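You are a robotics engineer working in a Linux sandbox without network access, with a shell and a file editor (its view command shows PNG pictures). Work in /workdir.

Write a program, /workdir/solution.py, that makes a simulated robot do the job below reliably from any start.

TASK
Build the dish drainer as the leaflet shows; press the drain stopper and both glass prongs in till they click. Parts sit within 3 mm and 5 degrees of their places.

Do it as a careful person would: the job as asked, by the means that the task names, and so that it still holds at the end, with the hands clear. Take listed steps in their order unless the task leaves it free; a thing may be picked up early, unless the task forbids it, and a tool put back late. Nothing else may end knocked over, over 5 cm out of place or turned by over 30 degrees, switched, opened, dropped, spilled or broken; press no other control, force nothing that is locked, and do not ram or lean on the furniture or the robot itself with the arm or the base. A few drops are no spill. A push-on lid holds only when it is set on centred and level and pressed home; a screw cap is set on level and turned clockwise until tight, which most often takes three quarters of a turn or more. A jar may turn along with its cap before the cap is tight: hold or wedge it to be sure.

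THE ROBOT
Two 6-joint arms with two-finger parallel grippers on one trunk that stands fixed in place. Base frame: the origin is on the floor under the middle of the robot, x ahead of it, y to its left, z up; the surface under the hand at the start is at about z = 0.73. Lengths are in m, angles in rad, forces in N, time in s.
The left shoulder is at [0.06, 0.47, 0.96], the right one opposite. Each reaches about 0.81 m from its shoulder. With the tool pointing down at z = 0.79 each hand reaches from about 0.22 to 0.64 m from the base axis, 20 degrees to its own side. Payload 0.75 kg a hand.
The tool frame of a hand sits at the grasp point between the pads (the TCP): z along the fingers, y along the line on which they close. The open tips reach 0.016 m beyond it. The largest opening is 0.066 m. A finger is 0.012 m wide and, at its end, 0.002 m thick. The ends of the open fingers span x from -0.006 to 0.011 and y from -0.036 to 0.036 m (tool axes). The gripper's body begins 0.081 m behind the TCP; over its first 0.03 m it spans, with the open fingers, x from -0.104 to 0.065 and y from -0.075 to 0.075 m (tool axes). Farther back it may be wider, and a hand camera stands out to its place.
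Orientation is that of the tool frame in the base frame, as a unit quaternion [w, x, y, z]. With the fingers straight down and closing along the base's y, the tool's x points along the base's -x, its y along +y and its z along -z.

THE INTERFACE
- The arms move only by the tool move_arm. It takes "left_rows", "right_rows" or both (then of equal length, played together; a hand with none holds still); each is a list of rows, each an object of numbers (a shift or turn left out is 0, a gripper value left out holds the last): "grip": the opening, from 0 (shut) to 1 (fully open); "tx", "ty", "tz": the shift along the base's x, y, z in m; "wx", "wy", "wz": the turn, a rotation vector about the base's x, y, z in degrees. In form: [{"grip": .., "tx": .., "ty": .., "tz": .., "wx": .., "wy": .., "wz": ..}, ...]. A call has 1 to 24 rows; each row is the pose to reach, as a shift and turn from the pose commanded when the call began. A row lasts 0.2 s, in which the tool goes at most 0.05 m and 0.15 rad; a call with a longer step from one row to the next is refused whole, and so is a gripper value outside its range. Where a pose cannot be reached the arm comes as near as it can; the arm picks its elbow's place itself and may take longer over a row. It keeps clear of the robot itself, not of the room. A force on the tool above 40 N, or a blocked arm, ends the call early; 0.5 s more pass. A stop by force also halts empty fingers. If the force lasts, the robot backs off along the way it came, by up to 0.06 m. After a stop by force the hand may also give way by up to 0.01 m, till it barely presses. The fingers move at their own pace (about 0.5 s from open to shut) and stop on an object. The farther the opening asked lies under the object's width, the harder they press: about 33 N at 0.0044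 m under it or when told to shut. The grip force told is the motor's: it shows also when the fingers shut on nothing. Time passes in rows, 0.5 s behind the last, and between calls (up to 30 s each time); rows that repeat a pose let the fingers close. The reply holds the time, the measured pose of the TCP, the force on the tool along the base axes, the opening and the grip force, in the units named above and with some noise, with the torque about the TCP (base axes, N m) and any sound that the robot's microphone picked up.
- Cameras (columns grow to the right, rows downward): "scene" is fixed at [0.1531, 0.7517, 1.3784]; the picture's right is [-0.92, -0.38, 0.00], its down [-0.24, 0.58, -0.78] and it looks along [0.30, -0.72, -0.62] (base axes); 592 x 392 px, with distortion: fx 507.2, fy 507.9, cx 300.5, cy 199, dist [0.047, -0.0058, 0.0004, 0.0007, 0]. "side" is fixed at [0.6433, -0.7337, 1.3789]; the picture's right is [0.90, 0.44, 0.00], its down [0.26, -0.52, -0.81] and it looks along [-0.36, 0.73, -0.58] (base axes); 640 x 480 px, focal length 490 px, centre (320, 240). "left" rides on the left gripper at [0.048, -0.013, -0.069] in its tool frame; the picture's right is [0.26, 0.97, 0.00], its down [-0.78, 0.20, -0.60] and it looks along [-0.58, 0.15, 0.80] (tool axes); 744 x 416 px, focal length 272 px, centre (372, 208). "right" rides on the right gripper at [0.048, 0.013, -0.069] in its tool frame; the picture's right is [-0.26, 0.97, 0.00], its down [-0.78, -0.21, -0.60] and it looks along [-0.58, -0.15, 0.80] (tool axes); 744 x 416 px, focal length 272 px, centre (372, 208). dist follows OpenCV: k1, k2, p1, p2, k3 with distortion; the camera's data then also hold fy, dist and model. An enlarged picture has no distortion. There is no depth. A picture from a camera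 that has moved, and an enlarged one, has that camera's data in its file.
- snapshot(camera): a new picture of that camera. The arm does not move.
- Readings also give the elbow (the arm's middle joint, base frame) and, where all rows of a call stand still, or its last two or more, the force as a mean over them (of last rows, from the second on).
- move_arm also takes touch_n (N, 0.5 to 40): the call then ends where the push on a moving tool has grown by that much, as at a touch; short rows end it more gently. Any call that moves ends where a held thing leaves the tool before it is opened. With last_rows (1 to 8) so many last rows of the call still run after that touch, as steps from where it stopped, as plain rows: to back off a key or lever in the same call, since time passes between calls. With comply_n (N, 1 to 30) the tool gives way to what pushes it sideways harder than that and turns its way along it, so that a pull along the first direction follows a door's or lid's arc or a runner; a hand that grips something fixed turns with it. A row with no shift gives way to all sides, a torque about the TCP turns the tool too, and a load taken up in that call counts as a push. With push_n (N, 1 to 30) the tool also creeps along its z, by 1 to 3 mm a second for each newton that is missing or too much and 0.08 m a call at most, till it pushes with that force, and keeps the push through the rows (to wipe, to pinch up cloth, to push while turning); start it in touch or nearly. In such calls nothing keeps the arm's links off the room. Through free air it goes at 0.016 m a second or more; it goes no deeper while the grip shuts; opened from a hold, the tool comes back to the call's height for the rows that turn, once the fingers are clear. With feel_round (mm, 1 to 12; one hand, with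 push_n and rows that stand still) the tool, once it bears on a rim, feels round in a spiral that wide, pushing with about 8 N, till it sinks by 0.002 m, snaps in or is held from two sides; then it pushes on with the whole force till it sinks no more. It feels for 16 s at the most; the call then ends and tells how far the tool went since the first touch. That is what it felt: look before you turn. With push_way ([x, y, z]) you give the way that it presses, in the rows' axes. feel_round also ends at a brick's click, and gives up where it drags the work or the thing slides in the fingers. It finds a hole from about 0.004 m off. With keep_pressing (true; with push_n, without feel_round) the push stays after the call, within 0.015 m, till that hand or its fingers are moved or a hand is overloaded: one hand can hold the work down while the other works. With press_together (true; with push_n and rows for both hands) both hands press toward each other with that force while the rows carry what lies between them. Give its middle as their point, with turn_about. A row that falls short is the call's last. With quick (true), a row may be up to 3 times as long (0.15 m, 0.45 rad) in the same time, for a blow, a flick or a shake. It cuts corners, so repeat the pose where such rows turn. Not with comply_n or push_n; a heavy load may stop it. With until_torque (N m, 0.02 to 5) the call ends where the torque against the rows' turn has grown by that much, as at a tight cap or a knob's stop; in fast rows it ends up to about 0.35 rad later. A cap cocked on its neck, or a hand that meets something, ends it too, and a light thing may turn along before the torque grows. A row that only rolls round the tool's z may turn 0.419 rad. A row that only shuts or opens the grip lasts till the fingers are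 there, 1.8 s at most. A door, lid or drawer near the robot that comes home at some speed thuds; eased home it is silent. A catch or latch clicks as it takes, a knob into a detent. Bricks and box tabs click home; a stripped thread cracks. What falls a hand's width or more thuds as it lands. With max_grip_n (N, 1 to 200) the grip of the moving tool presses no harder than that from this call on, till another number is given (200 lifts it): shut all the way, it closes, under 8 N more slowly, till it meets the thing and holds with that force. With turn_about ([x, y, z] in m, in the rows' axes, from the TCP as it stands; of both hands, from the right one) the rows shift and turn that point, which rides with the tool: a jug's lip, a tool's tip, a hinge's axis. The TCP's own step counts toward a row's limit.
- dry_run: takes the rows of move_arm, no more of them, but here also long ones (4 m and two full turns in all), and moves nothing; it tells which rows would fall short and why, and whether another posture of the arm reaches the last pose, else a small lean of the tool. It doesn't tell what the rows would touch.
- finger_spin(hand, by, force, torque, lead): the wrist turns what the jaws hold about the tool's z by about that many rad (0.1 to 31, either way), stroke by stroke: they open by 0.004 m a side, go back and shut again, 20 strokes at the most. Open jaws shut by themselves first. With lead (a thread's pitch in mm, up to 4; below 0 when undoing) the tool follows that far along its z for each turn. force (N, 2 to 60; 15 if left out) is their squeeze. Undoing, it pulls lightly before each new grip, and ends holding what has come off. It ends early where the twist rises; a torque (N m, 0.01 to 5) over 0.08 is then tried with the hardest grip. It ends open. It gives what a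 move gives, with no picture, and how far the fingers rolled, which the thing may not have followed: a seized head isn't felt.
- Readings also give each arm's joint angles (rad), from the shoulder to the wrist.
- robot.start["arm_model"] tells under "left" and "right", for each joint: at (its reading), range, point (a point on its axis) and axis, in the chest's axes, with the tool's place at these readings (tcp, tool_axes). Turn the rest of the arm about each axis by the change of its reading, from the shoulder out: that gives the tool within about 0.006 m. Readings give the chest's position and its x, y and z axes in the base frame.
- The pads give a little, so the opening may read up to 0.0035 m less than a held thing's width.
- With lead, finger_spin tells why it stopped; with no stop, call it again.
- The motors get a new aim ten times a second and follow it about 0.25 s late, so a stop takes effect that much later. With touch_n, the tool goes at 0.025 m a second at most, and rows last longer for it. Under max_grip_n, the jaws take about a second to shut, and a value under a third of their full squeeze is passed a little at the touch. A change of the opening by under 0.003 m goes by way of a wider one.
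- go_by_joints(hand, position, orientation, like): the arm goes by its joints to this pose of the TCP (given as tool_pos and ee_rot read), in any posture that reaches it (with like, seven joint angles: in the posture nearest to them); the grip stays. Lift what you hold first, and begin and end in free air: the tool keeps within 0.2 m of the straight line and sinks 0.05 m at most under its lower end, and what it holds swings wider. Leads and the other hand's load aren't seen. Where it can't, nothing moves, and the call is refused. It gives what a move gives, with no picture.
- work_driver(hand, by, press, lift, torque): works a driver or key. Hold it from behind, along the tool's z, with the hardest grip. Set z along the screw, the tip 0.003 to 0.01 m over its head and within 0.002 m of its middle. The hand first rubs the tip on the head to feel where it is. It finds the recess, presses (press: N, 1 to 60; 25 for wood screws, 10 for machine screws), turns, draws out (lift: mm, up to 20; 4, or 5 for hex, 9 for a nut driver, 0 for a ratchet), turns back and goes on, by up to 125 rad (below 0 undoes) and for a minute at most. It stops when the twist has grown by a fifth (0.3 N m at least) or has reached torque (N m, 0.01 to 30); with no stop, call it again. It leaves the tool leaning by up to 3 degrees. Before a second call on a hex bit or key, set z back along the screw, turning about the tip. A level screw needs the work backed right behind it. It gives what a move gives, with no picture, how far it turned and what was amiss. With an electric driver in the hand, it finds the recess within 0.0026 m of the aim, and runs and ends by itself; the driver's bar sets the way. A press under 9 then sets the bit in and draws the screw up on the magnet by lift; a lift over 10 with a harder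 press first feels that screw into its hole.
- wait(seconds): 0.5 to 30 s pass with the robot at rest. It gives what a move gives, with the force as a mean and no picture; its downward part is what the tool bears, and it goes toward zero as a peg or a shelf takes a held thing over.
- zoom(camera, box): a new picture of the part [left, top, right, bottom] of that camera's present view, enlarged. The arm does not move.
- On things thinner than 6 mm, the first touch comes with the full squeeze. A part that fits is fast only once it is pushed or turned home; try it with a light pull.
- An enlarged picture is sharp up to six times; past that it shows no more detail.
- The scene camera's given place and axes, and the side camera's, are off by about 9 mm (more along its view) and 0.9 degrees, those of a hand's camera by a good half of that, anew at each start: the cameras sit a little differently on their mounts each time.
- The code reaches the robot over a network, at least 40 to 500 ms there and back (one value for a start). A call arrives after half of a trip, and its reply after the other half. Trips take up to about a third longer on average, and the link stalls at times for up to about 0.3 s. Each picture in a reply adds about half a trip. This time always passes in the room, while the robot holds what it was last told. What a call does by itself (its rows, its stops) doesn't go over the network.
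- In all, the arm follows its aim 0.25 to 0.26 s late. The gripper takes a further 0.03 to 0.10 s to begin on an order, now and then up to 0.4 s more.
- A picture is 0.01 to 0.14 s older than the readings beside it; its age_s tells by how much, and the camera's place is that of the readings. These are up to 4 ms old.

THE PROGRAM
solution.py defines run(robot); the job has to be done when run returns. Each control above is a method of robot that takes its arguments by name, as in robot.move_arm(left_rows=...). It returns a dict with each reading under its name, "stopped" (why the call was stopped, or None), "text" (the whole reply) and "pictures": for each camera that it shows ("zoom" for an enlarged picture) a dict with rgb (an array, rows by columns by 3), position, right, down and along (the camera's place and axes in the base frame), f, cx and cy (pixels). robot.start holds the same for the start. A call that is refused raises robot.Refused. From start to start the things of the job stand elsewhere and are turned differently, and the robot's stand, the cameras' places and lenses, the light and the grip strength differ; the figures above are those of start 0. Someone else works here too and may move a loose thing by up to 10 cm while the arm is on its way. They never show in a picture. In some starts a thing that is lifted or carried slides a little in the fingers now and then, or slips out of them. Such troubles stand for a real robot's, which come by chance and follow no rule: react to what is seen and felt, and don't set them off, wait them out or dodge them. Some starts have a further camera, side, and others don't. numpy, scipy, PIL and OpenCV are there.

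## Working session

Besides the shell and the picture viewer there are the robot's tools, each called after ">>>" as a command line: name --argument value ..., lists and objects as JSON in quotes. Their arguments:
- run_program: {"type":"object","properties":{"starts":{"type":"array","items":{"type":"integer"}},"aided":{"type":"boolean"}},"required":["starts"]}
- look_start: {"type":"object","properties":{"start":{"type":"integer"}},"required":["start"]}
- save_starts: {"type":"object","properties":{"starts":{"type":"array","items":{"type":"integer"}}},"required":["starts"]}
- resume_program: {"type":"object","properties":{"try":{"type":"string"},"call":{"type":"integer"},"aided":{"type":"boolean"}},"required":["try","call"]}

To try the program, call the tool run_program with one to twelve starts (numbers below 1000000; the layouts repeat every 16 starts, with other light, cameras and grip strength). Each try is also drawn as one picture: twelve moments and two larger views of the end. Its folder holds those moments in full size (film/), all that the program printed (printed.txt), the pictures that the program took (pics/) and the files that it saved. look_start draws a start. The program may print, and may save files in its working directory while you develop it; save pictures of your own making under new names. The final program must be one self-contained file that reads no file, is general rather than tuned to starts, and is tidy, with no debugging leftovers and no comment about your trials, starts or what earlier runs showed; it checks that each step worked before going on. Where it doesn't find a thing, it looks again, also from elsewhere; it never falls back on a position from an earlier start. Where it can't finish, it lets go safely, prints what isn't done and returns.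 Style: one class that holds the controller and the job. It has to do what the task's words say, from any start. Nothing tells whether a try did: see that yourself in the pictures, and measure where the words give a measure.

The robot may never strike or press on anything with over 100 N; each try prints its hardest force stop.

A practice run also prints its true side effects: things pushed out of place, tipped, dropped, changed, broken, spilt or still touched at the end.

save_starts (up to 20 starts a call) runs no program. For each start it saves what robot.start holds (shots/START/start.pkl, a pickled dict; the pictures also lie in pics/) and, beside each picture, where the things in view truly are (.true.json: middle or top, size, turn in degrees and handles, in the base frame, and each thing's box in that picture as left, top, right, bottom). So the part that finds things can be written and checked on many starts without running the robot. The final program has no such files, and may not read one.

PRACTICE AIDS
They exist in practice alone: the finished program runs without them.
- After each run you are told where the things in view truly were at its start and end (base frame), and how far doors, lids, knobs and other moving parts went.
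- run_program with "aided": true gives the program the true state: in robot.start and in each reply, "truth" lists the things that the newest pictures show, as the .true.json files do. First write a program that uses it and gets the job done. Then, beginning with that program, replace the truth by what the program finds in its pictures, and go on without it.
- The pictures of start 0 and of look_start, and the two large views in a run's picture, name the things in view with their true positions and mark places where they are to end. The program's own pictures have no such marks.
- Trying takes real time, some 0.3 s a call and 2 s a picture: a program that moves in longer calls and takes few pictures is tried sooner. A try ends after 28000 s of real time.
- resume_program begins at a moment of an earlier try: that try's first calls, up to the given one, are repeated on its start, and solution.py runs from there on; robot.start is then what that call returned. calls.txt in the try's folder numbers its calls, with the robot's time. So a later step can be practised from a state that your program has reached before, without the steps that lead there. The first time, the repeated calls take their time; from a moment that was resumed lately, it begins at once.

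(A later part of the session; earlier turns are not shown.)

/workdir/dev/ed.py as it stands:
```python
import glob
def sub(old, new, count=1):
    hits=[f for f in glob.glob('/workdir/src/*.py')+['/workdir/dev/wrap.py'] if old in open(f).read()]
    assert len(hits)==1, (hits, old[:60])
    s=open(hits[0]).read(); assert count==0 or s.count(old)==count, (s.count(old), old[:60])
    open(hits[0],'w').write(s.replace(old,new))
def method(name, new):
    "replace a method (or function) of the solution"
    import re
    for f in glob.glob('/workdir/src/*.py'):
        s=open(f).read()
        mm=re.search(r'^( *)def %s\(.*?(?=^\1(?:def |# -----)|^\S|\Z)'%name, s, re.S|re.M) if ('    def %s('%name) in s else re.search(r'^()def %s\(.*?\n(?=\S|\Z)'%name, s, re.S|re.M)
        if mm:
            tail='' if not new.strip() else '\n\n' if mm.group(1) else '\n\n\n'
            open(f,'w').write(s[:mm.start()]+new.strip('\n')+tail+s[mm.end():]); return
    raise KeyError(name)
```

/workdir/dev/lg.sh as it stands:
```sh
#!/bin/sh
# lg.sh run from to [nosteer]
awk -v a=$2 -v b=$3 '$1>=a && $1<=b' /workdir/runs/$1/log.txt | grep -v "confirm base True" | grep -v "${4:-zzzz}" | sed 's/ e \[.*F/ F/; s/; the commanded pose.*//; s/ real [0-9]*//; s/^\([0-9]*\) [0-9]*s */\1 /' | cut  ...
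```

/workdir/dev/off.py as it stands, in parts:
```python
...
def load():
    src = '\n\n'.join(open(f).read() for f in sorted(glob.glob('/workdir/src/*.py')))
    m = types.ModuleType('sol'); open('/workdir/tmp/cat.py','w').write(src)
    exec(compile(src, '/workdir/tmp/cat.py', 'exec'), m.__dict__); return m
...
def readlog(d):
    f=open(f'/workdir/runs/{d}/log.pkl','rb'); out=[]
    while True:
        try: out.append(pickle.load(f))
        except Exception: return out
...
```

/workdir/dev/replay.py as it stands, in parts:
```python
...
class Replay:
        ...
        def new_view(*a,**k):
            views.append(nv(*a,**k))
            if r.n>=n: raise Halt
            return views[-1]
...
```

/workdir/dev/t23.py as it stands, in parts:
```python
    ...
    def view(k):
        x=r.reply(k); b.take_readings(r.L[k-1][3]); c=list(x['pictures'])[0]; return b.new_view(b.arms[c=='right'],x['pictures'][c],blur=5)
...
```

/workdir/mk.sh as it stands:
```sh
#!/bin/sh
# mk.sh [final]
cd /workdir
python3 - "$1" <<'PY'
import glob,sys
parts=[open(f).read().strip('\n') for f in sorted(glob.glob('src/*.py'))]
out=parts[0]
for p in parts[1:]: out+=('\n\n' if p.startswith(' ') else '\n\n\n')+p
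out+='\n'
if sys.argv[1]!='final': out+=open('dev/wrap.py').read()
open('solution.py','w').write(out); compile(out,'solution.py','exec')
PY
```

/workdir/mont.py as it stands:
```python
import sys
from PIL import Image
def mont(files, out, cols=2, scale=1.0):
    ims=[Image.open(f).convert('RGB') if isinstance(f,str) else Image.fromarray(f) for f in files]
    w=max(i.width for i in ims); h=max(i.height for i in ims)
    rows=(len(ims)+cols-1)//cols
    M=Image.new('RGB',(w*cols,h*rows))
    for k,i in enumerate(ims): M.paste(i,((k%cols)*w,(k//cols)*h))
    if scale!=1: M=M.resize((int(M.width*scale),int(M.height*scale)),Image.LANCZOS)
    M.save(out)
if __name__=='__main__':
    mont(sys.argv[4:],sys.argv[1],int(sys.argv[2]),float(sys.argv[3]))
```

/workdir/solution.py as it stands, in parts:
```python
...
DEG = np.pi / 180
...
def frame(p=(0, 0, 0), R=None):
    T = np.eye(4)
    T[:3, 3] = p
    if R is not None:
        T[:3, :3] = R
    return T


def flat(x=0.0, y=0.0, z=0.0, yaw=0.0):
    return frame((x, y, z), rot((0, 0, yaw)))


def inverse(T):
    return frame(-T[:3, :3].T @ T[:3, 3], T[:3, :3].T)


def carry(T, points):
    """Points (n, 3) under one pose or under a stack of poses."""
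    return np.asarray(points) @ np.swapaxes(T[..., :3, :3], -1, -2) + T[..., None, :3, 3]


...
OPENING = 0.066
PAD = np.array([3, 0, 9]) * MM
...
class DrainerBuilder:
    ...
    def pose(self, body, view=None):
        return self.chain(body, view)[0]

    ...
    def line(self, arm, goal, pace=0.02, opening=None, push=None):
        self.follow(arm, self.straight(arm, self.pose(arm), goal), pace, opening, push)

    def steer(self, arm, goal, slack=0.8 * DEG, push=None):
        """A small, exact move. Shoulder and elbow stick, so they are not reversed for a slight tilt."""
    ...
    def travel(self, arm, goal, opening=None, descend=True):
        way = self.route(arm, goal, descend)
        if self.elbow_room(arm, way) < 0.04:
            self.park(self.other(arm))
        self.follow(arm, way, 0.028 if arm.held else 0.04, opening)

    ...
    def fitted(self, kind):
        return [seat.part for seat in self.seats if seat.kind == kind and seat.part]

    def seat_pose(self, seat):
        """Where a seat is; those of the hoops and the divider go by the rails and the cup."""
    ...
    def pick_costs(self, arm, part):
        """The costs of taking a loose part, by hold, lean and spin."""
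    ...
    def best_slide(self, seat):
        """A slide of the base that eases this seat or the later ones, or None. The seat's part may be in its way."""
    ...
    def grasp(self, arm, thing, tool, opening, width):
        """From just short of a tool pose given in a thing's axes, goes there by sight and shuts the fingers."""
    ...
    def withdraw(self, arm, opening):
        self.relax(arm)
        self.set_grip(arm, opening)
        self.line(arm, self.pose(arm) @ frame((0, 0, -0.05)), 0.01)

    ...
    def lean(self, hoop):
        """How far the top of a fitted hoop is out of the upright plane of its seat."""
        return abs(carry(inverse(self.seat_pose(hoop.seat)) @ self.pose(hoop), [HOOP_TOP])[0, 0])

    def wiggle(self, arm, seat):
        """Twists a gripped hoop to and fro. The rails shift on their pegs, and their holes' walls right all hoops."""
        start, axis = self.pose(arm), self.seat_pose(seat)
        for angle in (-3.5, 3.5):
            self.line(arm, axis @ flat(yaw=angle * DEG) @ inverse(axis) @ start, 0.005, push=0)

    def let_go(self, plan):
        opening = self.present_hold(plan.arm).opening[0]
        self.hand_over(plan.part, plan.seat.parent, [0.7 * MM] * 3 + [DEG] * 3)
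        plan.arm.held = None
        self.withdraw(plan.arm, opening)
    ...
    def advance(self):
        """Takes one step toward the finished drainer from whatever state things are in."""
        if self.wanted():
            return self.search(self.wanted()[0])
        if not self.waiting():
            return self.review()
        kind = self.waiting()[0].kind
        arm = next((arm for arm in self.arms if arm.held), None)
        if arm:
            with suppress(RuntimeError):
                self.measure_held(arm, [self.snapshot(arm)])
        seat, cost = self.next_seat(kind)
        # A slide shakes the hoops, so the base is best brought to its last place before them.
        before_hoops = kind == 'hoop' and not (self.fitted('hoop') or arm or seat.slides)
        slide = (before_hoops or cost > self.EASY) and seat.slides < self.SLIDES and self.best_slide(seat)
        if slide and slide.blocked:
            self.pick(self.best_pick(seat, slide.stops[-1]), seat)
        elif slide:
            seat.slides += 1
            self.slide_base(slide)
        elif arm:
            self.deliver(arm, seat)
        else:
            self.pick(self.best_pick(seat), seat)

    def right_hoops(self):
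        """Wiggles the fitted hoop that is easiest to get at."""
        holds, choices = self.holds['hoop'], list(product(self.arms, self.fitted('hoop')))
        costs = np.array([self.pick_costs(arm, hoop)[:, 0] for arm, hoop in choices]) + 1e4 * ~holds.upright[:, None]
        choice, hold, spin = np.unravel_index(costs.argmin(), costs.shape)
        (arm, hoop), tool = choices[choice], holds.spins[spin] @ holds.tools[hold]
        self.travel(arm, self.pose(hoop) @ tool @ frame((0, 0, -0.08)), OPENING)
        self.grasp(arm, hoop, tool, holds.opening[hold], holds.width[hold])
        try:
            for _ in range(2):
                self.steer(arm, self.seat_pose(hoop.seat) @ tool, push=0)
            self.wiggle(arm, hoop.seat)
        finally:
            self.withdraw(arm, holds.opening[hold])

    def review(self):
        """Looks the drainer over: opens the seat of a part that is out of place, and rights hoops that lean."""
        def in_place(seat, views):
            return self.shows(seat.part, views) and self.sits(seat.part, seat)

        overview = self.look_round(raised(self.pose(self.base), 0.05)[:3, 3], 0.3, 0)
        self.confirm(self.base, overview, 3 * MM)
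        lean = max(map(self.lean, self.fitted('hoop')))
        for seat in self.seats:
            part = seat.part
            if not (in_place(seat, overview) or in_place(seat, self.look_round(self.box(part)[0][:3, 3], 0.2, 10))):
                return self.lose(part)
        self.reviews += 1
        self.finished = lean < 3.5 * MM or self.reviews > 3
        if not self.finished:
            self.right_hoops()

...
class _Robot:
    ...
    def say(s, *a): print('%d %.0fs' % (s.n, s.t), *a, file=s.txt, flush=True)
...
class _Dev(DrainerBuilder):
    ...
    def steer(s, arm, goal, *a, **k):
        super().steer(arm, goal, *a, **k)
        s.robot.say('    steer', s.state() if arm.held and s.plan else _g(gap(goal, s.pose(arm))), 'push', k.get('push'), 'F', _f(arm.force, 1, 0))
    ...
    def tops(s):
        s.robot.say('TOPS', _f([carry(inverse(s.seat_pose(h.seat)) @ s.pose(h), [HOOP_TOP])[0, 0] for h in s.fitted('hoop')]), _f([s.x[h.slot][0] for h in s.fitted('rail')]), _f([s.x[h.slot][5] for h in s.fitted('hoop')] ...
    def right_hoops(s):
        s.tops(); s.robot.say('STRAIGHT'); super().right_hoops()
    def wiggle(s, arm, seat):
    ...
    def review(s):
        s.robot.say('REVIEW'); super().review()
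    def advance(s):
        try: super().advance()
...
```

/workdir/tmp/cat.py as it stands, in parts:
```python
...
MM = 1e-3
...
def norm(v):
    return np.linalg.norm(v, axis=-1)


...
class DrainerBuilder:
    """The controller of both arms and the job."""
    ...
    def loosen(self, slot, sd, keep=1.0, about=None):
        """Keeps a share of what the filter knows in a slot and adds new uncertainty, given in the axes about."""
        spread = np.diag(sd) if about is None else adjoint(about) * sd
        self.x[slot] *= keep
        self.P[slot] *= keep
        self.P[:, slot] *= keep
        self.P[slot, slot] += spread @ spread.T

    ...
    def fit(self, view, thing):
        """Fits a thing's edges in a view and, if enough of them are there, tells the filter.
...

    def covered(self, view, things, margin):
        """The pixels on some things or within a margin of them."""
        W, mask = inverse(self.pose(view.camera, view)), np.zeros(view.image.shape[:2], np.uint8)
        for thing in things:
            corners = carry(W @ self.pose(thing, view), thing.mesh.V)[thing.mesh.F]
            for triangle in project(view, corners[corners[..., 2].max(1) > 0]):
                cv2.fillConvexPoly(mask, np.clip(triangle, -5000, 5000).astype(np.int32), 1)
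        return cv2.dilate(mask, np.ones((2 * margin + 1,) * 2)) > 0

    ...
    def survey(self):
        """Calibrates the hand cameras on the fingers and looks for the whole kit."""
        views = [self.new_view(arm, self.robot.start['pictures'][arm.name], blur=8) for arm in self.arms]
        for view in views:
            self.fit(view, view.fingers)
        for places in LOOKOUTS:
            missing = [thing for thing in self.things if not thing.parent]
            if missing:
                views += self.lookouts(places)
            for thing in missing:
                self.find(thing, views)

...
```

```bash
cd /workdir/dev; python3 - <<'E'
from ed import *
sub('''    def covered(self, view, things, margin):''','''    def calibrate(self, view):
        """Finds how a camera sits on its hand from the outline of the open fingers."""
        # A haze over the picture hides the faint edges within that outline.
        hazy, slot, outcomes = Record(**dict(vars(view), image=view.image + 100)), view.camera.slot, []
        for guess in product((-4, 4), (-4, 4), (-14, -5, 5, 14)):
            self.loosen(slot, self.MOUNT_SD, keep=0)
            self.x[slot][:3] = np.multiply(guess, MM)
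            outcomes.append((self.fit(hazy, view.fingers)[0], self.x.copy(), self.P.copy()))
        _, self.x, self.P = max(outcomes, key=lambda outcome: outcome[0])

    def covered(self, view, things, margin):''')
sub('''            self.fit(view, view.fingers)
''','''            self.calibrate(view)
''')
E
cat > t37.py <<'E'
from replay import *
m=load(); rng=np.random.default_rng(1)
class R: pass
starts=[(f.split('/')[-2],pickle.load(open(f,'rb'))) for f in sorted(glob.glob('/workdir/shots/*/start.pkl'))]+[(d,Replay(d,0).start) for d in ['021_start26','020_start23','021_start20','020_start17']]
H=float(sys.argv[1]); t=time.time(); X=[]
for name,st in starts:
    r=R(); r.start=st
    for k in (0,1):
        b=m.DrainerBuilder(r); arm=b.arms[k]
        v=b.new_view(arm,st['pictures'][arm.name],8); v.image+=H-100; outs=[]; fit=b.fit
        def f(*a):
            s=fit(*a); outs.append(np.r_[s[0],b.x[arm.camera.slot][:3]*1e3]); return s
        b.fit=f; b.calibrate(v); outs=np.array(outs); best=outs[outs[:,0].argmax()]
        same=np.linalg.norm(outs[:,1:]-best[1:],axis=1)<1.0; second=outs[~same,0].max(initial=0)
        X.append(np.r_[best,same.sum(),second,np.degrees(b.x[arm.camera.slot][3:])])
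        if same.sum()<8 or best[0]-second<0.12 or best[0]<0.78: print(name,arm.name,np.round(best,2),same.sum(),'%.2f'%second)
X=np.array(X); print(len(X),'mean',np.round(X.mean(0),2),'sd',np.round(X.std(0),2),'min',np.round(X.min(0),2),'max',np.round(X.max(0),2),(time.time()-t)/len(X))
E
python3 t37.py 100
```

```text
0 left [ 0.84  1.6  -0.18 -8.58] 15 0.73
1 left [ 0.86  2.43 -3.99  6.41] 15 0.76
100 left [ 0.85 -3.19  1.1  -5.51] 15 0.76
103 left [ 0.88 -0.93 -2.25 -6.36] 15 0.76
104 right [ 0.88  3.37 -0.48 -6.24] 13 0.76
105 left [ 0.85 -2.12  4.23 -8.19] 15 0.74
106 left [ 0.82 -3.43 -0.71 -2.31] 15 0.75
109 left [0.86 1.17 1.07 6.75] 15 0.76
11 left [  0.88   4.2    1.   -14.17] 13 0.77
118 left [ 0.86 -1.32 -6.17 -9.68] 12 0.75
12 left [ 0.86 -6.35  2.5  -9.91] 12 0.76
3 left [  0.83  -0.24   2.19 -18.23] 11 0.72
6 left [ 0.86 -2.89  5.15 -6.09] 15 0.74
7 left [0.85 0.4  2.65 4.44] 15 0.75
021_start26 left [  0.82  -0.94  10.01 -14.48] 11 0.75
020_start23 left [0.81 1.02 4.07 5.12] 14 0.72
80 mean [ 0.86 -0.26  0.61 -1.84 14.9   0.4   0.06  0.05 -0.  ] sd [0.02 3.16 3.31 6.51 1.35 0.35 0.28 0.29 0.31] min [  0.81  -6.35  -7.23 -18.23  11.     0.    -0.49  -0.6   -0.62] max [ 0.89  9.81 10.01 13.82 16.    0.77  0.92  0.66  0.75] 0.4399306446313858
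```

```bash
cd /workdir/dev; python3 t37.py 200 | tail -12
```

```text
100 left [ 0.81 -3.19  1.1  -5.5 ] 15 0.69
106 left [ 0.78 -3.43 -0.71 -2.31] 15 0.67
114 left [ 0.77 -3.02 -0.37 -4.33] 15 0.59
117 left [ 0.78  0.47 -2.81 -5.79] 15 0.59
119 left [ 0.77 -4.07  0.77 -8.06] 13 0.62
021_start26 left [  0.77  -0.93  10.02 -14.48] 12 0.67
020_start17 left [ 0.75 -0.21  3.59 -0.74] 16 0.00
80 mean [ 0.83 -0.25  0.61 -1.84 15.15  0.28  0.06  0.05 -0.  ] sd [0.03 3.16 3.31 6.51 1.23 0.31 0.27 0.29 0.31] min [  0.75  -6.36  -7.23 -18.22  11.     0.    -0.49  -0.6   -0.61] max [ 0.88  9.84 10.02 13.83 16.    0.72  0.88  0.65  0.75] 0.45476762354373934
```

```bash
cd /workdir/dev; python3 - <<'E'
from ed import *
sub("view.image + 100","view.image + 150")
E
for s in 16 18 20 24 25; do echo == $s; grep -h "PICK hoop\|PASS hoop\|WIGGLE\|TOPS\|STRAIGHT" ../runs/021_start$s/log.txt | cut -d' ' -f3- | sed 's/real.*//' | paste -sd' ' | sed 's/PICK/\nPICK/g; s/TOPS/\nTOPS/g' | cut -c1-170; done; python3 t18.py 021 | cut -c1-220
```

```text
== 16

PICK hoop L0/0    WIGGLE [-0.1 0.2 -0.1][-0.1 -0.2 2.2] -1.0 0.0109 
PICK hoop L0/0    WIGGLE [0.2 0.1 -0.2][0.4 -0.3 2.0] -0.5 0.0109 
PICK hoop L0/0    WIGGLE [-0.3 -0.4 0.0][-0.1 -0.0 2.1] -0.6 0.0109 
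PICK hoop L5/0    WIGGLE [-1.1 0.6 0.2][0.3 -0.4 1.7] -1.6 0.0109 
PICK hoop L15/0    WIGGLE [-0.4 0.5 0.4][0.2 -0.3 2.0] -1.4 0.0109
== 18

PICK hoop L10/0    WIGGLE [-0.7 0.6 0.1][0.2 -0.6 2.3] -1.0 0.0112 
PICK hoop L15/0    WIGGLE [-0.7 -0.8 2.3][-0.0 -0.1 2.3] -0.8 0.0112 
PICK hoop L25/0    WIGGLE [1.0 0.3 1.3][0.1 -0.6 2.5] -0.4 0.0112 
PICK hoop L35/19    WIGGLE [-1.0 0.5 -0.7][0.6 0.1 2.2] 0.7 0.0111 
PICK hoop L45/19    WIGGLE [0.6 0.7 -0.2][0.5 -0.5 3.0] -0.1 0.0112
== 20

PICK hoop L0/0    WIGGLE [-0.1 -0.0 0.1][0.1 0.2 2.2] 0.2 0.0111 
PICK hoop L0/0  
PICK hoop L0/0    WIGGLE [0.3 -0.2 -0.0][-0.0 -0.1 2.2] 0.8 0.0111 
PICK hoop L0/0    WIGGLE [0.5 0.2 -0.4][0.1 -0.2 2.1] -0.7 0.0111 
PICK hoop L5/0  
PICK hoop L5/0    WIGGLE [-0.2 0.1 0.6][0.3 -0.2 2.1] -0.6 0.0111 
PICK hoop L20/0    WIGGLE [-0.4 0.0 0.4][0.2 -0.3 2.3] -0.3 0.0111 
TOPS [-0.1 0.1 -5.7 0.2 0.7] [-0.2 -1.4] [0.5 0.3 0.3 0.1 0.9] STRAIGHT   WIGGLE [0.0 -0.4 -0.2][0.1 -0.1 1.8] 0.1 0.0111 
TOPS [-0.2 -0.0 -5.6 0.3 0.5] [-0.5 -1.5] [1.0 0.2 0.2 0.0 0.7] STRAIGHT   WIGGLE [0.4 -0.0 -0.2][-0.1 -0.1 2.0] 0.3 0.0111 
TOPS [-0.3 -0.0 -5.5 0.4 0.5] [-0.8 -1.6] [1.2 0.2 0.5 0.2 0.9] STRAIGHT   WIGGLE [0.2 -0.5 -0.2][-0.0 -0.3 2.1] 0.8 0.0111
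== 24

PICK hoop L0/0    WIGGLE [-0.2 0.2 0.2][0.1 -0.1 1.8] -0.9 0.0109 
PICK hoop L0/0    WIGGLE [0.3 0.0 -0.0][0.1 -0.1 1.8] 0.9 0.0109 
PICK hoop L0/0    WIGGLE [-0.2 -0.2 -0.1][0.1 -0.2 1.8] -0.1 0.0109 
PICK hoop L5/0    WIGGLE [0.6 0.2 -0.1][-0.0 -0.3 2.0] -0.1 0.0109 
PICK hoop L15/0    WIGGLE [-0.3 0.3 0.3][0.4 -0.0 2.0] -0.1 0.0109
== 25

PICK hoop L0/0    WIGGLE [-0.2 0.8 0.5][0.1 -0.0 1.9] -0.0 0.0109 
PICK hoop L10/0    WIGGLE [0.8 0.0 0.2][0.2 -0.6 2.1] -0.0 0.0109 
PICK hoop L20/0    WIGGLE [0.2 -0.5 0.2][0.3 -0.3 2.2] 0.2 0.0109 
PICK hoop L30/19    WIGGLE [-0.1 -2.1 4.4][0.4 -0.1 1.9] 1.1 0.0109 
PICK hoop L45/19    WIGGLE [-0.8 -0.2 0.1][0.6 -0.3 2.7] 0.7 0.0112
021_start16 rails -0.1 [-1.1 -0.  -0.   0.  -2. ]  2 00 000 0002 00002
021_start18 rails -1.0 [-0.   0.9  0.  -0.   0. ]  0 02 000 0000 00000
021_start20 rails -0.5 [-0.6 -0.5 -3.2  0.2 -0.6]  0 00 004 0041 00400
021_start24 rails -1.5 [0.5 0.5 0.5 0.5 0.5]  1 02 001 0000 00000
021_start25 rails -1.0 [ 0.  0.  0.  2. -0.]  1 02 000 0003 00020 00030
0 22 0.29 | 1 0  | 2 1 1.95 | 3 1 1.99 | 4 1 3.18 | 5 0  | -0.8120522765285202 0.4995993912801209
```

```bash
cd /workdir/dev; python3 - <<'E'
from ed import *
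method('wiggle','''
    def wiggle(self, arm, seat):
        """Twists a gripped hoop to and fro. The rails shift on their pegs, and their holes' walls right all hoops."""
        axis = self.seat_pose(seat)
        start = inverse(axis) @ self.pose(arm)
        start[0, 3] -= carry(start, [PAD])[0, 0]
        for angle in (-3.5, 3.5):
            self.line(arm, axis @ flat(yaw=angle * DEG) @ start, 0.005, push=0)
        self.steer(arm, axis @ flat(yaw=3 * DEG) @ start, push=0)
''')
method('right_hoops','''
    def right_hoop(self, hoops):
        """Wiggles the one of some fitted hoops that is easiest to get at."""
        holds, choices = self.holds['hoop'], list(product(self.arms, hoops))
        costs = np.array([self.pick_costs(arm, hoop)[:, 0] for arm, hoop in choices]) + 1e4 * ~holds.upright[:, None]
        choice, hold, spin = np.unravel_index(costs.argmin(), costs.shape)
        (arm, hoop), tool = choices[choice], holds.spins[spin] @ holds.tools[hold]
        opening = holds.width[hold] + 9 * MM
        self.travel(arm, self.pose(hoop) @ tool @ frame((0, 0, -0.08)), OPENING)
        self.grasp(arm, hoop, tool, opening, holds.width[hold])
        try:
            self.steer(arm, self.seat_pose(hoop.seat) @ tool, push=0)
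            self.wiggle(arm, hoop.seat)
        finally:
            self.withdraw(arm, opening)
''')
sub('''        lean = max(map(self.lean, self.fitted('hoop')))
''','''        leaning = [hoop for hoop in self.fitted('hoop') if self.lean(hoop) > 3 * MM]
''')
sub('''        self.finished = lean < 3.5 * MM or self.reviews > 3
        if not self.finished:
            self.right_hoops()''','''        self.finished = not leaning or self.reviews > 5
        if not self.finished:
            self.right_hoop(leaning)''')
sub('''    def right_hoops(s):
        s.tops(); s.robot.say('STRAIGHT'); super().right_hoops()''','''    def right_hoop(s, hoops):
        s.tops(); s.robot.say('STRAIGHT'); super().right_hoop(hoops)''')
sub('''        slide = (before_hoops or cost > self.EASY) and seat.slides < self.SLIDES and self.best_slide(seat)
''','''        bearable = self.EASY if seat.slides < self.SLIDES else self.HOPELESS
        slide = (before_hoops or cost > bearable) and self.best_slide(seat)
''')
sub('''        s.robot.say('REVIEW'); super().review()''','''        s.robot.say('REVIEW'); super().review()
        if s.finished: s.tops()''')
E
cd ..; ./mk.sh; cp solution.py tmp/sol_022.py
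```

```text
(no output)
```

>>> run_program --starts '[26,22,27,28,29,30,31,20]' --aided true

```text
start 26: the program ran to its end; ended at 787 s after 578 calls; force stops 0; side effects: none; picture: runs/023_start26/film.png
truly, at the start (base frame, m): drainer base middle [0.571, 0.01, 0.742], turned -89.0 degrees; drainer rail middle [0.419, 0.261, 0.741], turned -96.0 degrees; drainer rail middle [0.386, -0.091, 0.741], turned -91.0 degrees; plate hoop middle [0.604, 0.447, 0.789], turned -118.0 degrees; plate hoop middle [0.586, 0.413, 0.789], turned -118.0 degrees; plate hoop middle [0.568, 0.38, 0.789], turned -118.0 degrees; plate hoop middle [0.55, 0.346, 0.789], turned -118.0 degrees; plate hoop middle [0.532, 0.313, 0.789], turned -118.0 degrees; cutlery cup middle [0.437, -0.345, 0.775], turned 45.0 degrees; cup divider middle [0.549, -0.297, 0.792], turned -73.0 degrees; glass prong middle [0.709, -0.201, 0.793], turned 91.0 degrees; glass prong middle [0.71, -0.253, 0.793], turned 91.0 degrees; drain stopper middle [0.48, -0.244, 0.743], turned 84.0 degrees; hoop holder middle [0.568, 0.38, 0.752], turned -118.0 degrees; divider rack middle [0.549, -0.297, 0.75], turned -73.0 degrees
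truly, at the end (base frame, m): drainer base middle [0.474, 0.077, 0.742], turned -89.0 degrees; drainer rail middle [0.418, 0.123, 0.749], turned 91.0 degrees; drainer rail middle [0.528, 0.125, 0.749], turned -89.0 degrees; plate hoop middle [0.474, 0.061, 0.789], turned -88.0 degrees; plate hoop middle [0.473, 0.092, 0.789], turned -89.0 degrees; plate hoop middle [0.473, 0.156, 0.789], turned -89.0 degrees; plate hoop middle [0.472, 0.188, 0.789], turned -89.0 degrees; plate hoop middle [0.473, 0.124, 0.789], turned -89.0 degrees; cutlery cup middle [0.519, -0.035, 0.783], turned -89.0 degrees; cup divider middle [0.519, -0.034, 0.794], turned 90.0 degrees; glass prong middle [0.442, -0.057, 0.797], turned -149.0 degrees; glass prong middle [0.441, -0.007, 0.797], turned 148.0 degrees; drain stopper middle [0.401, -0.033, 0.754], turned 83.0 degrees; hoop holder middle [0.571, 0.381, 0.752], turned -118.0 degrees; divider rack middle [0.549, -0.298, 0.75], turned -72.0 degrees

start 22: the program ran to its end; ended at 785 s after 616 calls; force stops 0; side effects: none; picture: runs/023_start22/film.png
truly, at the start (base frame, m): drainer base middle [0.42, -0.047, 0.742], turned -89.0 degrees; drainer rail middle [0.269, 0.088, 0.741], turned 89.0 degrees; drainer rail middle [0.263, -0.155, 0.741], turned -84.0 degrees; plate hoop middle [0.481, 0.342, 0.789], turned -107.0 degrees; plate hoop middle [0.47, 0.306, 0.789], turned -107.0 degrees; plate hoop middle [0.459, 0.269, 0.789], turned -107.0 degrees; plate hoop middle [0.449, 0.233, 0.789], turned -107.0 degrees; plate hoop middle [0.438, 0.196, 0.789], turned -107.0 degrees; cutlery cup middle [0.307, -0.379, 0.775], turned 8.0 degrees; cup divider middle [0.435, -0.37, 0.792], turned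 -85.0 degrees; glass prong middle [0.522, -0.333, 0.793], turned 87.0 degrees; glass prong middle [0.519, -0.385, 0.793], turned 87.0 degrees; drain stopper middle [0.235, -0.287, 0.743], turned -136.0 degrees; hoop holder middle [0.459, 0.269, 0.752], turned -107.0 degrees; divider rack middle [0.435, -0.37, 0.75], turned -85.0 degrees; prong holder middle [0.52, -0.359, 0.74], turned -93.0 degrees
truly, at the end (base frame, m): drainer base middle [0.338, -0.007, 0.742], turned -90.0 degrees; drainer rail middle [0.283, 0.039, 0.749], turned 90.0 degrees; drainer rail middle [0.393, 0.04, 0.749], turned 90.0 degrees; plate hoop middle [0.339, 0.104, 0.789], turned -90.0 degrees; plate hoop middle [0.337, 0.071, 0.789], turned -90.0 degrees; plate hoop middle [0.338, 0.04, 0.789], turned -90.0 degrees; plate hoop middle [0.337, 0.008, 0.789], turned -90.0 degrees; plate hoop middle [0.337, -0.024, 0.789], turned -90.0 degrees; cutlery cup middle [0.381, -0.12, 0.783], turned -90.0 degrees; cup divider middle [0.38, -0.121, 0.794], turned -90.0 degrees; glass prong middle [0.303, -0.091, 0.797], turned 119.0 degrees; glass prong middle [0.303, -0.141, 0.797], turned 150.0 degrees; drain stopper middle [0.263, -0.116, 0.754], turned -84.0 degrees; divider rack middle [0.434, -0.37, 0.75], turned -85.0 degrees; hoop holder middle [0.455, 0.271, 0.752], turned -106.0 degrees; prong holder middle [0.521, -0.359, 0.74], turned -93.0 degrees

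start 27: the program ran to its end; ended at 1218 s after 697 calls; force stops 0; side effects: none; picture: runs/023_start27/film.png
truly, at the start (base frame, m): drainer base middle [0.552, 0.047, 0.742], turned -86.0 degrees; drainer rail middle [0.365, 0.237, 0.741], turned 68.0 degrees; drainer rail middle [0.337, -0.167, 0.741], turned 90.0 degrees; plate hoop middle [0.553, 0.441, 0.789], turned -100.0 degrees; plate hoop middle [0.546, 0.404, 0.789], turned -100.0 degrees; plate hoop middle [0.54, 0.366, 0.789], turned -100.0 degrees; plate hoop middle [0.533, 0.329, 0.789], turned -100.0 degrees; plate hoop middle [0.527, 0.291, 0.789], turned -100.0 degrees; cutlery cup middle [0.424, -0.212, 0.775], turned 20.0 degrees; cup divider middle [0.51, -0.293, 0.792], turned -98.0 degrees; glass prong middle [0.591, -0.193, 0.793], turned 93.0 degrees; glass prong middle [0.594, -0.245, 0.793], turned 93.0 degrees; drain stopper middle [0.53, -0.377, 0.743], turned -3.0 degrees; divider rack middle [0.51, -0.293, 0.75], turned -98.0 degrees; hoop holder middle [0.54, 0.366, 0.752], turned -100.0 degrees; prong holder middle [0.592, -0.219, 0.74], turned -87.0 degrees
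truly, at the end (base frame, m): drainer base middle [0.457, 0.069, 0.742], turned -84.0 degrees; drainer rail middle [0.397, 0.11, 0.749], turned 96.0 degrees; drainer rail middle [0.507, 0.121, 0.749], turned 96.0 degrees; plate hoop middle [0.455, 0.084, 0.789], turned -84.0 degrees; plate hoop middle [0.449, 0.147, 0.789], turned -84.0 degrees; plate hoop middle [0.446, 0.179, 0.789], turned -84.0 degrees; plate hoop middle [0.453, 0.116, 0.789], turned -84.0 degrees; plate hoop middle [0.458, 0.052, 0.789], turned -83.0 degrees; cutlery cup middle [0.511, -0.038, 0.783], turned -84.0 degrees; cup divider middle [0.51, -0.293, 0.792], turned -98.0 degrees; glass prong middle [0.591, -0.193, 0.793], turned 93.0 degrees; glass prong middle [0.594, -0.245, 0.793], turned 93.0 degrees; drain stopper middle [0.394, -0.047, 0.754], turned -21.0 degrees; hoop holder middle [0.538, 0.368, 0.752], turned -99.0 degrees; divider rack middle [0.51, -0.293, 0.75], turned -98.0 degrees; prong holder middle [0.592, -0.219, 0.74], turned -87.0 degrees
Setback: the rail is not where it was
Setback: the cup slipped out of the fingers
Setback: the cup is not where it was
Setback: the cup is not where it was
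Setback: the cup is not where it was
Setback: the cup is not where it was
Setback: the cup is not where it was
Setback: the cup is not where it was
Setback: the cup is not where it was
Setback: the cup is not where it was
Setback: the cup is not where it was
Setback: the cup is not where it was
Setback: the cup is not where it was
Not fitted: cup, divider, prong, prong

start 28: the program ran to its end; ended at 1200 s after 692 calls; force stops 0; side effects: none; picture: runs/023_start28/film.png
truly, at the start (base frame, m): drainer base middle [0.474, -0.095, 0.742], turned -92.0 degrees; drainer rail middle [0.303, 0.167, 0.741], turned -103.0 degrees; drainer rail middle [0.325, -0.089, 0.741], turned -86.0 degrees; plate hoop middle [0.496, 0.3, 0.789], turned -112.0 degrees; plate hoop middle [0.481, 0.264, 0.789], turned -112.0 degrees; plate hoop middle [0.466, 0.229, 0.789], turned -112.0 degrees; plate hoop middle [0.452, 0.194, 0.789], turned -112.0 degrees; plate hoop middle [0.437, 0.159, 0.789], turned -112.0 degrees; cutlery cup middle [0.431, -0.313, 0.775], turned -94.0 degrees; cup divider middle [0.447, -0.404, 0.792], turned -55.0 degrees; glass prong middle [0.564, -0.309, 0.793], turned 90.0 degrees; glass prong middle [0.564, -0.361, 0.793], turned 90.0 degrees; drain stopper middle [0.371, -0.373, 0.743], turned 84.0 degrees; divider rack middle [0.447, -0.404, 0.75], turned -55.0 degrees; prong holder middle [0.564, -0.335, 0.74], turned -90.0 degrees; hoop holder middle [0.466, 0.229, 0.752], turned -112.0 degrees
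truly, at the end (base frame, m): drainer base middle [0.383, -0.067, 0.742], turned -92.0 degrees; drainer rail middle [0.44, -0.022, 0.749], turned -92.0 degrees; drainer rail middle [0.33, -0.018, 0.749], turned -92.0 degrees; plate hoop middle [0.384, -0.052, 0.789], turned -92.0 degrees; plate hoop middle [0.383, -0.083, 0.789], turned -91.0 degrees; plate hoop middle [0.387, 0.012, 0.789], turned -92.0 degrees; plate hoop middle [0.388, 0.044, 0.789], turned -92.0 degrees; plate hoop middle [0.385, -0.02, 0.789], turned -92.0 degrees; cutlery cup middle [0.422, -0.181, 0.783], turned -93.0 degrees; cup divider middle [0.422, -0.182, 0.794], turned 87.0 degrees; glass prong middle [0.344, -0.199, 0.797], turned 117.0 degrees; glass prong middle [0.346, -0.149, 0.797], turned 148.0 degrees; drain stopper middle [0.305, -0.173, 0.754], turned 79.0 degrees; divider rack middle [0.448, -0.404, 0.75], turned -55.0 degrees; prong holder middle [0.565, -0.335, 0.74], turned -89.0 degrees; hoop holder middle [0.464, 0.231, 0.752], turned -112.0 degrees
Setback: the rail is not where it was
Setback: the rail is not seen in the hand

start 29: the program ran to its end; ended at 818 s after 612 calls; force stops 0; side effects: none; picture: runs/023_start29/film.png
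truly, at the start (base frame, m): drainer base middle [0.543, -0.07, 0.742], turned -90.0 degrees; drainer rail middle [0.369, -0.004, 0.741], turned -115.0 degrees; drainer rail middle [0.366, -0.306, 0.741], turned 91.0 degrees; plate hoop middle [0.567, 0.336, 0.789], turned -98.0 degrees; plate hoop middle [0.561, 0.299, 0.789], turned -98.0 degrees; plate hoop middle [0.556, 0.261, 0.789], turned -98.0 degrees; plate hoop middle [0.551, 0.223, 0.789], turned -98.0 degrees; plate hoop middle [0.546, 0.186, 0.789], turned -98.0 degrees; cutlery cup middle [0.595, -0.423, 0.775], turned -75.0 degrees; cup divider middle [0.481, -0.313, 0.792], turned -63.0 degrees; glass prong middle [0.597, -0.284, 0.793], turned 88.0 degrees; glass prong middle [0.595, -0.336, 0.793], turned 88.0 degrees; drain stopper middle [0.423, -0.495, 0.743], turned -177.0 degrees; press knob middle [0.398, 0.665, 0.738], turned 90.0 degrees; short mould wall middle [0.502, 0.685, 0.767], turned -90.0 degrees; divider rack middle [0.481, -0.313, 0.75], turned -63.0 degrees
truly, at the end (base frame, m): drainer base middle [0.436, -0.03, 0.742], turned -87.0 degrees; drainer rail middle [0.488, 0.02, 0.749], turned -87.0 degrees; drainer rail middle [0.378, 0.014, 0.749], turned -87.0 degrees; plate hoop middle [0.43, 0.081, 0.789], turned -87.0 degrees; plate hoop middle [0.431, 0.049, 0.789], turned -87.0 degrees; plate hoop middle [0.436, -0.047, 0.789], turned 94.0 degrees; plate hoop middle [0.433, 0.017, 0.789], turned -87.0 degrees; plate hoop middle [0.435, -0.015, 0.789], turned -87.0 degrees; cutlery cup middle [0.485, -0.14, 0.783], turned -87.0 degrees; cup divider middle [0.485, -0.141, 0.794], turned 93.0 degrees; glass prong middle [0.406, -0.115, 0.797], turned 90.0 degrees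; glass prong middle [0.409, -0.165, 0.797], turned 93.0 degrees; drain stopper middle [0.367, -0.142, 0.754], turned -121.0 degrees; divider rack middle [0.481, -0.313, 0.75], turned -64.0 degrees; hoop holder middle [0.557, 0.261, 0.752], turned -97.0 degrees; press knob middle [0.398, 0.665, 0.738], turned 90.0 degrees
Setback: the stopper is not where it was

start 30: the program ran to its end; ended at 1025 s after 652 calls; force stops 0; side effects: none; picture: runs/023_start30/film.png
truly, at the start (base frame, m): drainer base middle [0.427, -0.129, 0.742], turned 90.0 degrees; drainer rail middle [0.248, 0.086, 0.741], turned -82.0 degrees; drainer rail middle [0.269, -0.189, 0.741], turned -97.0 degrees; plate hoop middle [0.418, 0.282, 0.789], turned -60.0 degrees; plate hoop middle [0.437, 0.249, 0.789], turned -60.0 degrees; plate hoop middle [0.455, 0.216, 0.789], turned -60.0 degrees; plate hoop middle [0.474, 0.183, 0.789], turned -60.0 degrees; plate hoop middle [0.493, 0.15, 0.789], turned -60.0 degrees; cutlery cup middle [0.542, -0.487, 0.775], turned 139.0 degrees; cup divider middle [0.261, -0.358, 0.792], turned -121.0 degrees; glass prong middle [0.527, -0.337, 0.793], turned 90.0 degrees; glass prong middle [0.527, -0.389, 0.793], turned 90.0 degrees; drain stopper middle [0.404, -0.453, 0.743], turned 169.0 degrees; prong holder middle [0.527, -0.363, 0.74], turned -90.0 degrees; hoop holder middle [0.455, 0.216, 0.752], turned -60.0 degrees; leaflet middle [0.671, -0.142, 0.863], turned -91.0 degrees
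truly, at the end (base frame, m): drainer base middle [0.344, -0.089, 0.742], turned 90.0 degrees; drainer rail middle [0.399, -0.136, 0.749], turned 90.0 degrees; drainer rail middle [0.289, -0.136, 0.749], turned -90.0 degrees; plate hoop middle [0.343, -0.168, 0.789], turned -90.0 degrees; plate hoop middle [0.343, -0.2, 0.789], turned -89.0 degrees; plate hoop middle [0.345, -0.136, 0.789], turned -90.0 degrees; plate hoop middle [0.345, -0.072, 0.789], turned -90.0 degrees; plate hoop middle [0.345, -0.104, 0.789], turned -90.0 degrees; cutlery cup middle [0.3, 0.023, 0.783], turned 90.0 degrees; cup divider middle [0.3, 0.024, 0.794], turned -90.0 degrees; glass prong middle [0.379, 0.045, 0.797], turned 117.0 degrees; glass prong middle [0.379, -0.005, 0.797], turned 163.0 degrees; drain stopper middle [0.419, 0.02, 0.754], turned 142.0 degrees; divider rack middle [0.261, -0.358, 0.75], turned -121.0 degrees; prong holder middle [0.527, -0.363, 0.74], turned -90.0 degrees; short mould wall middle [0.402, 0.635, 0.767], turned -90.0 degrees
Setback: the base is not where it was
Setback: the hoop slipped out of the fingers

start 31: the program ran to its end; ended at 934 s after 572 calls; force stops 1, the hardest at 44 N; side effects: none; picture: runs/023_start31/film.png
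truly, at the start (base frame, m): drainer base middle [0.452, 0.084, 0.742], turned -92.0 degrees; drainer rail middle [0.224, 0.268, 0.741], turned 86.0 degrees; drainer rail middle [0.213, -0.151, 0.741], turned 89.0 degrees; plate hoop middle [0.335, 0.473, 0.789], turned -77.0 degrees; plate hoop middle [0.343, 0.436, 0.789], turned -77.0 degrees; plate hoop middle [0.352, 0.398, 0.789], turned -77.0 degrees; plate hoop middle [0.36, 0.361, 0.789], turned -77.0 degrees; plate hoop middle [0.368, 0.324, 0.789], turned -77.0 degrees; cutlery cup middle [0.3, -0.148, 0.775], turned -62.0 degrees; cup divider middle [0.436, -0.257, 0.792], turned -57.0 degrees; glass prong middle [0.542, -0.173, 0.793], turned 86.0 degrees; glass prong middle [0.538, -0.225, 0.793], turned 86.0 degrees; drain stopper middle [0.409, -0.18, 0.743], turned 121.0 degrees; hoop holder middle [0.352, 0.398, 0.752], turned -77.0 degrees; divider rack middle [0.436, -0.257, 0.75], turned -57.0 degrees; prong holder middle [0.54, -0.199, 0.74], turned -94.0 degrees
truly, at the end (base frame, m): drainer base middle [0.333, 0.091, 0.742], turned -90.0 degrees; drainer rail middle [0.278, 0.137, 0.749], turned 90.0 degrees; drainer rail middle [0.388, 0.138, 0.749], turned 90.0 degrees; plate hoop middle [0.333, 0.202, 0.789], turned -90.0 degrees; plate hoop middle [0.332, 0.17, 0.789], turned -90.0 degrees; plate hoop middle [0.332, 0.138, 0.789], turned -90.0 degrees; plate hoop middle [0.332, 0.106, 0.789], turned -90.0 degrees; plate hoop middle [0.333, 0.074, 0.789], turned -89.0 degrees; cutlery cup middle [0.375, -0.022, 0.783], turned -90.0 degrees; cup divider middle [0.376, -0.022, 0.794], turned 90.0 degrees; glass prong middle [0.298, 0.007, 0.797], turned 119.0 degrees; glass prong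 middle [0.298, -0.043, 0.797], turned 120.0 degrees; drain stopper middle [0.258, -0.018, 0.754], turned 97.0 degrees; hoop holder middle [0.353, 0.399, 0.752], turned -78.0 degrees; divider rack middle [0.436, -0.257, 0.75], turned -57.0 degrees; prong holder middle [0.538, -0.202, 0.74], turned -94.0 degrees
Setback: left hand out of reach, approached as far as the arm can
Setback: stopped in row 6 (right hand): the force on the tool passed its limit at 44 N (the readings are from after the stop); the commanded pose is now the measured one
Setback: right hand out of reach, approached as far as the arm can
Setback: the base is not where it was

start 20: the program ran to its end; ended at 817 s after 635 calls; force stops 0; side effects: none; picture: runs/023_start20/film.png
truly, at the start (base frame, m): drainer base middle [0.536, 0.055, 0.742], turned -85.0 degrees; drainer rail middle [0.37, 0.335, 0.741], turned -70.0 degrees; drainer rail middle [0.359, -0.008, 0.741], turned -80.0 degrees; plate hoop middle [0.568, 0.433, 0.789], turned -86.0 degrees; plate hoop middle [0.57, 0.395, 0.789], turned -86.0 degrees; plate hoop middle [0.572, 0.357, 0.789], turned -86.0 degrees; plate hoop middle [0.575, 0.319, 0.789], turned -86.0 degrees; plate hoop middle [0.577, 0.281, 0.789], turned -86.0 degrees; cutlery cup middle [0.482, -0.206, 0.775], turned -108.0 degrees; cup divider middle [0.369, -0.18, 0.792], turned -80.0 degrees; glass prong middle [0.599, -0.208, 0.793], turned 87.0 degrees; glass prong middle [0.596, -0.26, 0.793], turned 87.0 degrees; drain stopper middle [0.705, -0.34, 0.743], turned -32.0 degrees; divider rack middle [0.369, -0.18, 0.75], turned -80.0 degrees; press knob middle [0.398, 0.765, 0.738], turned 90.0 degrees; short mould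 wall middle [0.502, 0.785, 0.767], turned -90.0 degrees
truly, at the end (base frame, m): drainer base middle [0.437, 0.07, 0.742], turned -82.0 degrees; drainer rail middle [0.486, 0.124, 0.749], turned 98.0 degrees; drainer rail middle [0.377, 0.108, 0.749], turned -82.0 degrees; plate hoop middle [0.422, 0.18, 0.789], turned -82.0 degrees; plate hoop middle [0.426, 0.148, 0.789], turned -82.0 degrees; plate hoop middle [0.432, 0.116, 0.789], turned -81.0 degrees; plate hoop middle [0.436, 0.085, 0.789], turned -82.0 degrees; plate hoop middle [0.441, 0.053, 0.789], turned -82.0 degrees; cutlery cup middle [0.496, -0.036, 0.783], turned -82.0 degrees; cup divider middle [0.496, -0.037, 0.794], turned 98.0 degrees; glass prong middle [0.415, -0.018, 0.797], turned 97.0 degrees; glass prong middle [0.422, -0.068, 0.797], turned 96.0 degrees; drain stopper middle [0.379, -0.049, 0.754], turned -31.0 degrees; hoop holder middle [0.571, 0.358, 0.752], turned -87.0 degrees; divider rack middle [0.367, -0.18, 0.75], turned -80.0 degrees; prong holder middle [0.596, -0.235, 0.74], turned -94.0 degrees
Setback: the hoop slipped out of the fingers
```

```bash
cd /workdir; cp tmp/sol_022.py tmp/sol_023.py; cd dev; grep -n "PICK cup" ../runs/023_start27/log.txt | head -3; W=190 ./lg.sh 023_start27 440 600 "steer\|watch" | sed -n '/PICK cup/,$p' | head -60
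```

```text
315:405 646s PICK cup R25/0 real 869
345:456 737s PICK cup R45/24 real 988
354:479 781s PICK cup R45/24 real 1042
456 PICK cup R45/24
458 confirm cup False [0.0 0.0 -730.2][0.0 0.0 0.0] cuh:0.17/107
460 grip 0.0660 0.0657
461 FAILED the cup is not where it was
467 find cup False cuh:0.39/119 cuh:0.39/118 cuf:0.32/109 cuf:0.41/145 cuh:0.29/109 cuh:0.26/111 cuh:0.30/145 cuf:0.21/112 cuh:0.30/95 cuf:0.25/140 cuh:0.39/117 cuh:0.23/106
479 find cup True [0.662 -0.062 0.730] 0 table 
479 PICK cup R45/24
481 confirm cup False [0.0 0.0 -730.3][0.0 0.0 0.0] cuh:0.12/136
483 grip 0.0660 0.0657
484 FAILED the cup is not where it was
491 find cup False cuh:0.27/116 cuh:0.22/120 cuf:0.31/107 cuf:0.39/145 cuh:0.34/108 cuh:0.36/109 cuh:0.25/147 cuf:0.23/114 cuh:0.40/93 cuh:0.29/135 cuf:0.32/139 cuh:0.28/120
503 find cup True [0.662 -0.062 0.730] 0 table 
503 PICK cup R45/24
505 confirm cup False [0.0 0.0 -730.4][0.0 0.0 0.0] cuh:0.10/123
507 grip 0.0660 0.0657
508 FAILED the cup is not where it was
515 find cup False cuh:0.33/111 cuh:0.27/111 cuf:0.30/107 cuh:0.26/136 cuf:0.20/110 cuh:0.36/96 cuf:0.33/143 cuh:0.25/110 cuh:0.26/110 cuh:0.18/144 cuf:0.20/104 cuh:0.31/67
527 find cup True [0.661 -0.062 0.730] 1 table 
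527 PICK cup R45/24
529 confirm cup False [0.0 0.0 -730.4][0.0 0.0 0.0] cuh:0.13/125
531 grip 0.0660 0.0657
532 FAILED the cup is not where it was
539 find cup False cuh:0.32/109 cuh:0.27/113 cuf:0.36/113 cuh:0.28/140 cuf:0.21/111 cuh:0.39/97 cuf:0.35/139 cuh:0.22/112 cuh:0.28/107 cuf:0.27/140 cuh:0.35/116 cuh:0.22/108
551 find cup True [0.662 -0.052 0.730] 0 table 
551 PICK cup R45/24
553 confirm cup False [0.0 0.0 -730.5][0.0 0.0 0.0] cuh:0.16/112
555 grip 0.0660 0.0657
556 FAILED the cup is not where it was
562 find cup False cuh:0.26/132 cuf:0.32/111 cuh:0.35/103 cuf:0.30/117 cuh:0.30/109 cuh:0.31/104 cuh:0.26/141 cuf:0.24/110 cuh:0.27/93 cuf:0.24/141 cuh:0.34/116 cuh:0.24/107
574 find cup True [0.662 -0.061 0.731] 0 table 
574 PICK cup R45/24
576 confirm cup False [0.0 0.0 -730.5][0.0 0.0 0.0] cuh:0.21/141
578 grip 0.0660 0.0657
579 FAILED the cup is not where it was
585 find cup False cuh:0.34/109 cuh:0.25/120 cuf:0.24/108 cuh:0.23/143 cuh:0.30/124 cuf:0.19/112 cuf:0.33/143 cuh:0.28/109 cuh:0.29/106 cuh:0.15/148 cuf:0.23/100 cuh:0.26/75
597 find cup True [0.662 -0.062 0.731] 0 table 
597 PICK cup R45/24
599 confirm cup False [0.0 0.0 -730.5][0.0 0.0 0.0] cuh:0.27/145
```

```bash
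cd /workdir/dev; W=190 ./lg.sh 023_start27 405 456 "watch"; python3 - <<'E'
from off import *
L=[x for x in readlog('023_start27') if x[0]!='view']
print([(x[1],list(x[3]['pictures'])[0][0]) for x in L if 410<x[1]<458 and x[3]['pictures']])
for x in L[418:440]:
    if x[0]=='move_arm': print(x[1],len(list(x[2].values())[0]),x[3]['right_tool_pos'],x[3]['right_force'],x[3]['right_grip_width'],x[3].get('heard'),x[3]['stopped'])
E
```

```text
405 END hoop True hoo:0.74/194 hof:0.79/160 [1.1 -0.4] err [0.4 0.2 -0.4] tilt 0.2/0
405 PICK cup R25/0
409 confirm cup True [2.0 0.9 0.1][-0.0 0.0 -0.3] cuh:0.72/226
411 confirm cup True [0.1 -0.4 0.1][-0.0 0.0 0.1] cuh:0.73/216
412 steer [-0.3 0.0 -0.2][0.3 -0.6 0.1] push None F [1 -0 6]
414 steer [-1.0 0.2 -0.2][-0.0 0.0 0.1] push None F [-10 -6 4]
416 grip 0.0000 0.0551
418 held  cuh:0.17/190 cuh:0.69/242 inhand [8.1 1.3 17.8][-1.2 0.2 -0.7] err [0.1 1.5 0.4] tilt 0.9/0
418 PLACE cup right [113 44 8]
423 held [-14.9 -28.6 138.3][-2.8 -1.1 -0.6] cuh:0.66/255 cuf:0.71/83 inhand [-2.5 -0.1 1.9][0.1 -2.0 0.4] err [-0.5 -1.7 0.4] tilt 3.1/4
425 steer [1.2 2.2 34.3][0.7 -0.3 -0.1] push None F [3 4 5]
426 steer [1.0 -0.9 29.9][0.0 -0.2 0.0] push None F [4 4 5]
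427 steer [-0.6 -1.7 26.2][-0.2 0.2 0.1] push None F [-3 -4 3]
428 steer [0.3 0.4 23.5][0.2 0.0 -0.1] push None F [-0 -2 4]
430 held [-0.3 2.1 23.6][-0.2 0.6 -1.0] cuh:0.65/252 cuo:0.60/138 inhand [0.5 -0.1 -0.2][0.2 0.4 0.3] err [-0.0 1.2 0.8] tilt 0.5/1
431 steer [-2.3 -2.3 11.7][-0.8 0.4 -0.0] push None F [21 26 -3]
433 held [-2.5 -2.2 12.1][-0.9 0.6 -0.1] cuh:0.65/254 cuo:0.55/130 inhand [0.2 0.0 -0.1][-0.0 0.1 0.1] err [0.8 1.4 0.2] tilt 1.0/1
434 steer [-1.4 -0.1 9.4][-0.2 0.3 0.3] push None F [20 25 -3]
435 steer [-1.3 0.7 6.6][0.2 0.2 -0.2] push 0.0 F [19 23 -3]
436 steer [-0.5 0.2 1.1][0.4 -0.2 -0.1] push 0.0 F [19 25 -4]
437 !! stopped in row 2 (right hand): the held thing left the tool
437 FAILED the cup slipped out of the fingers
443 find cup False cuh:0.40/118 cuf:0.37/81 cuh:0.30/51 cuf:0.33/100 cuh:0.24/88 cuh:0.47/72
456 find cup True [0.661 -0.054 0.730] 0 table 
456 PICK cup R45/24
[(411, 'r'), (418, 'r'), (422, 'l'), (423, 'r'), (429, 'z'), (430, 'r'), (432, 'z'), (433, 'r'), (439, 'r'), (441, 'r'), (443, 'l'), (445, 'l'), (448, 'r'), (450, 'l'), (452, 'r'), (454, 'l'), (456, 'r')]
419 24 [0.4932, -0.0661, 0.9829] [-18.8, -22.9, -7.8] 0.0547 None None
420 2 [0.494, -0.0562, 0.9848] [-19.0, -24.6, -8.3] 0.0547 None None
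421 16 [0.4942, -0.0555, 0.9852] [-13.7, -17.8, -4.2] 0.0547 None None
424 8 [0.5081, -0.0337, 0.8881] [-11.1, -10.5, 2.0] 0.0547 None None
425 3 [0.5113, -0.0312, 0.8812] [3.1, 4.1, 4.7] 0.0547 None None
426 3 [0.5112, -0.0332, 0.8768] [3.8, 3.5, 4.8] 0.0547 None None
427 2 [0.5103, -0.0335, 0.873] [-3.3, -4.5, 2.7] 0.0547 None None
428 2 [0.511, -0.0321, 0.8704] [-0.1, -2.3, 3.5] 0.0547 None None
431 3 [0.5085, -0.0351, 0.8585] [20.9, 25.7, -3.4] 0.0547 None None
434 2 [0.5089, -0.0342, 0.8558] [19.9, 25.1, -3.2] 0.0547 None None
435 2 [0.5088, -0.0342, 0.853] [18.9, 23.0, -2.6] 0.0547 None None
436 2 [0.5088, -0.035, 0.8475] [19.4, 24.9, -4.3] 0.0547 None None
437 2 [0.5084, -0.0334, 0.8492] [-8.9, -9.4, -1.2] 0.0091 None stopped in row 2 (right hand): the held thing left the tool; the commanded pose is now the measured one
438 9 [0.3955, -0.1018, 0.989] [13.8, 16.6, 1.1] 0.0657 None None
```

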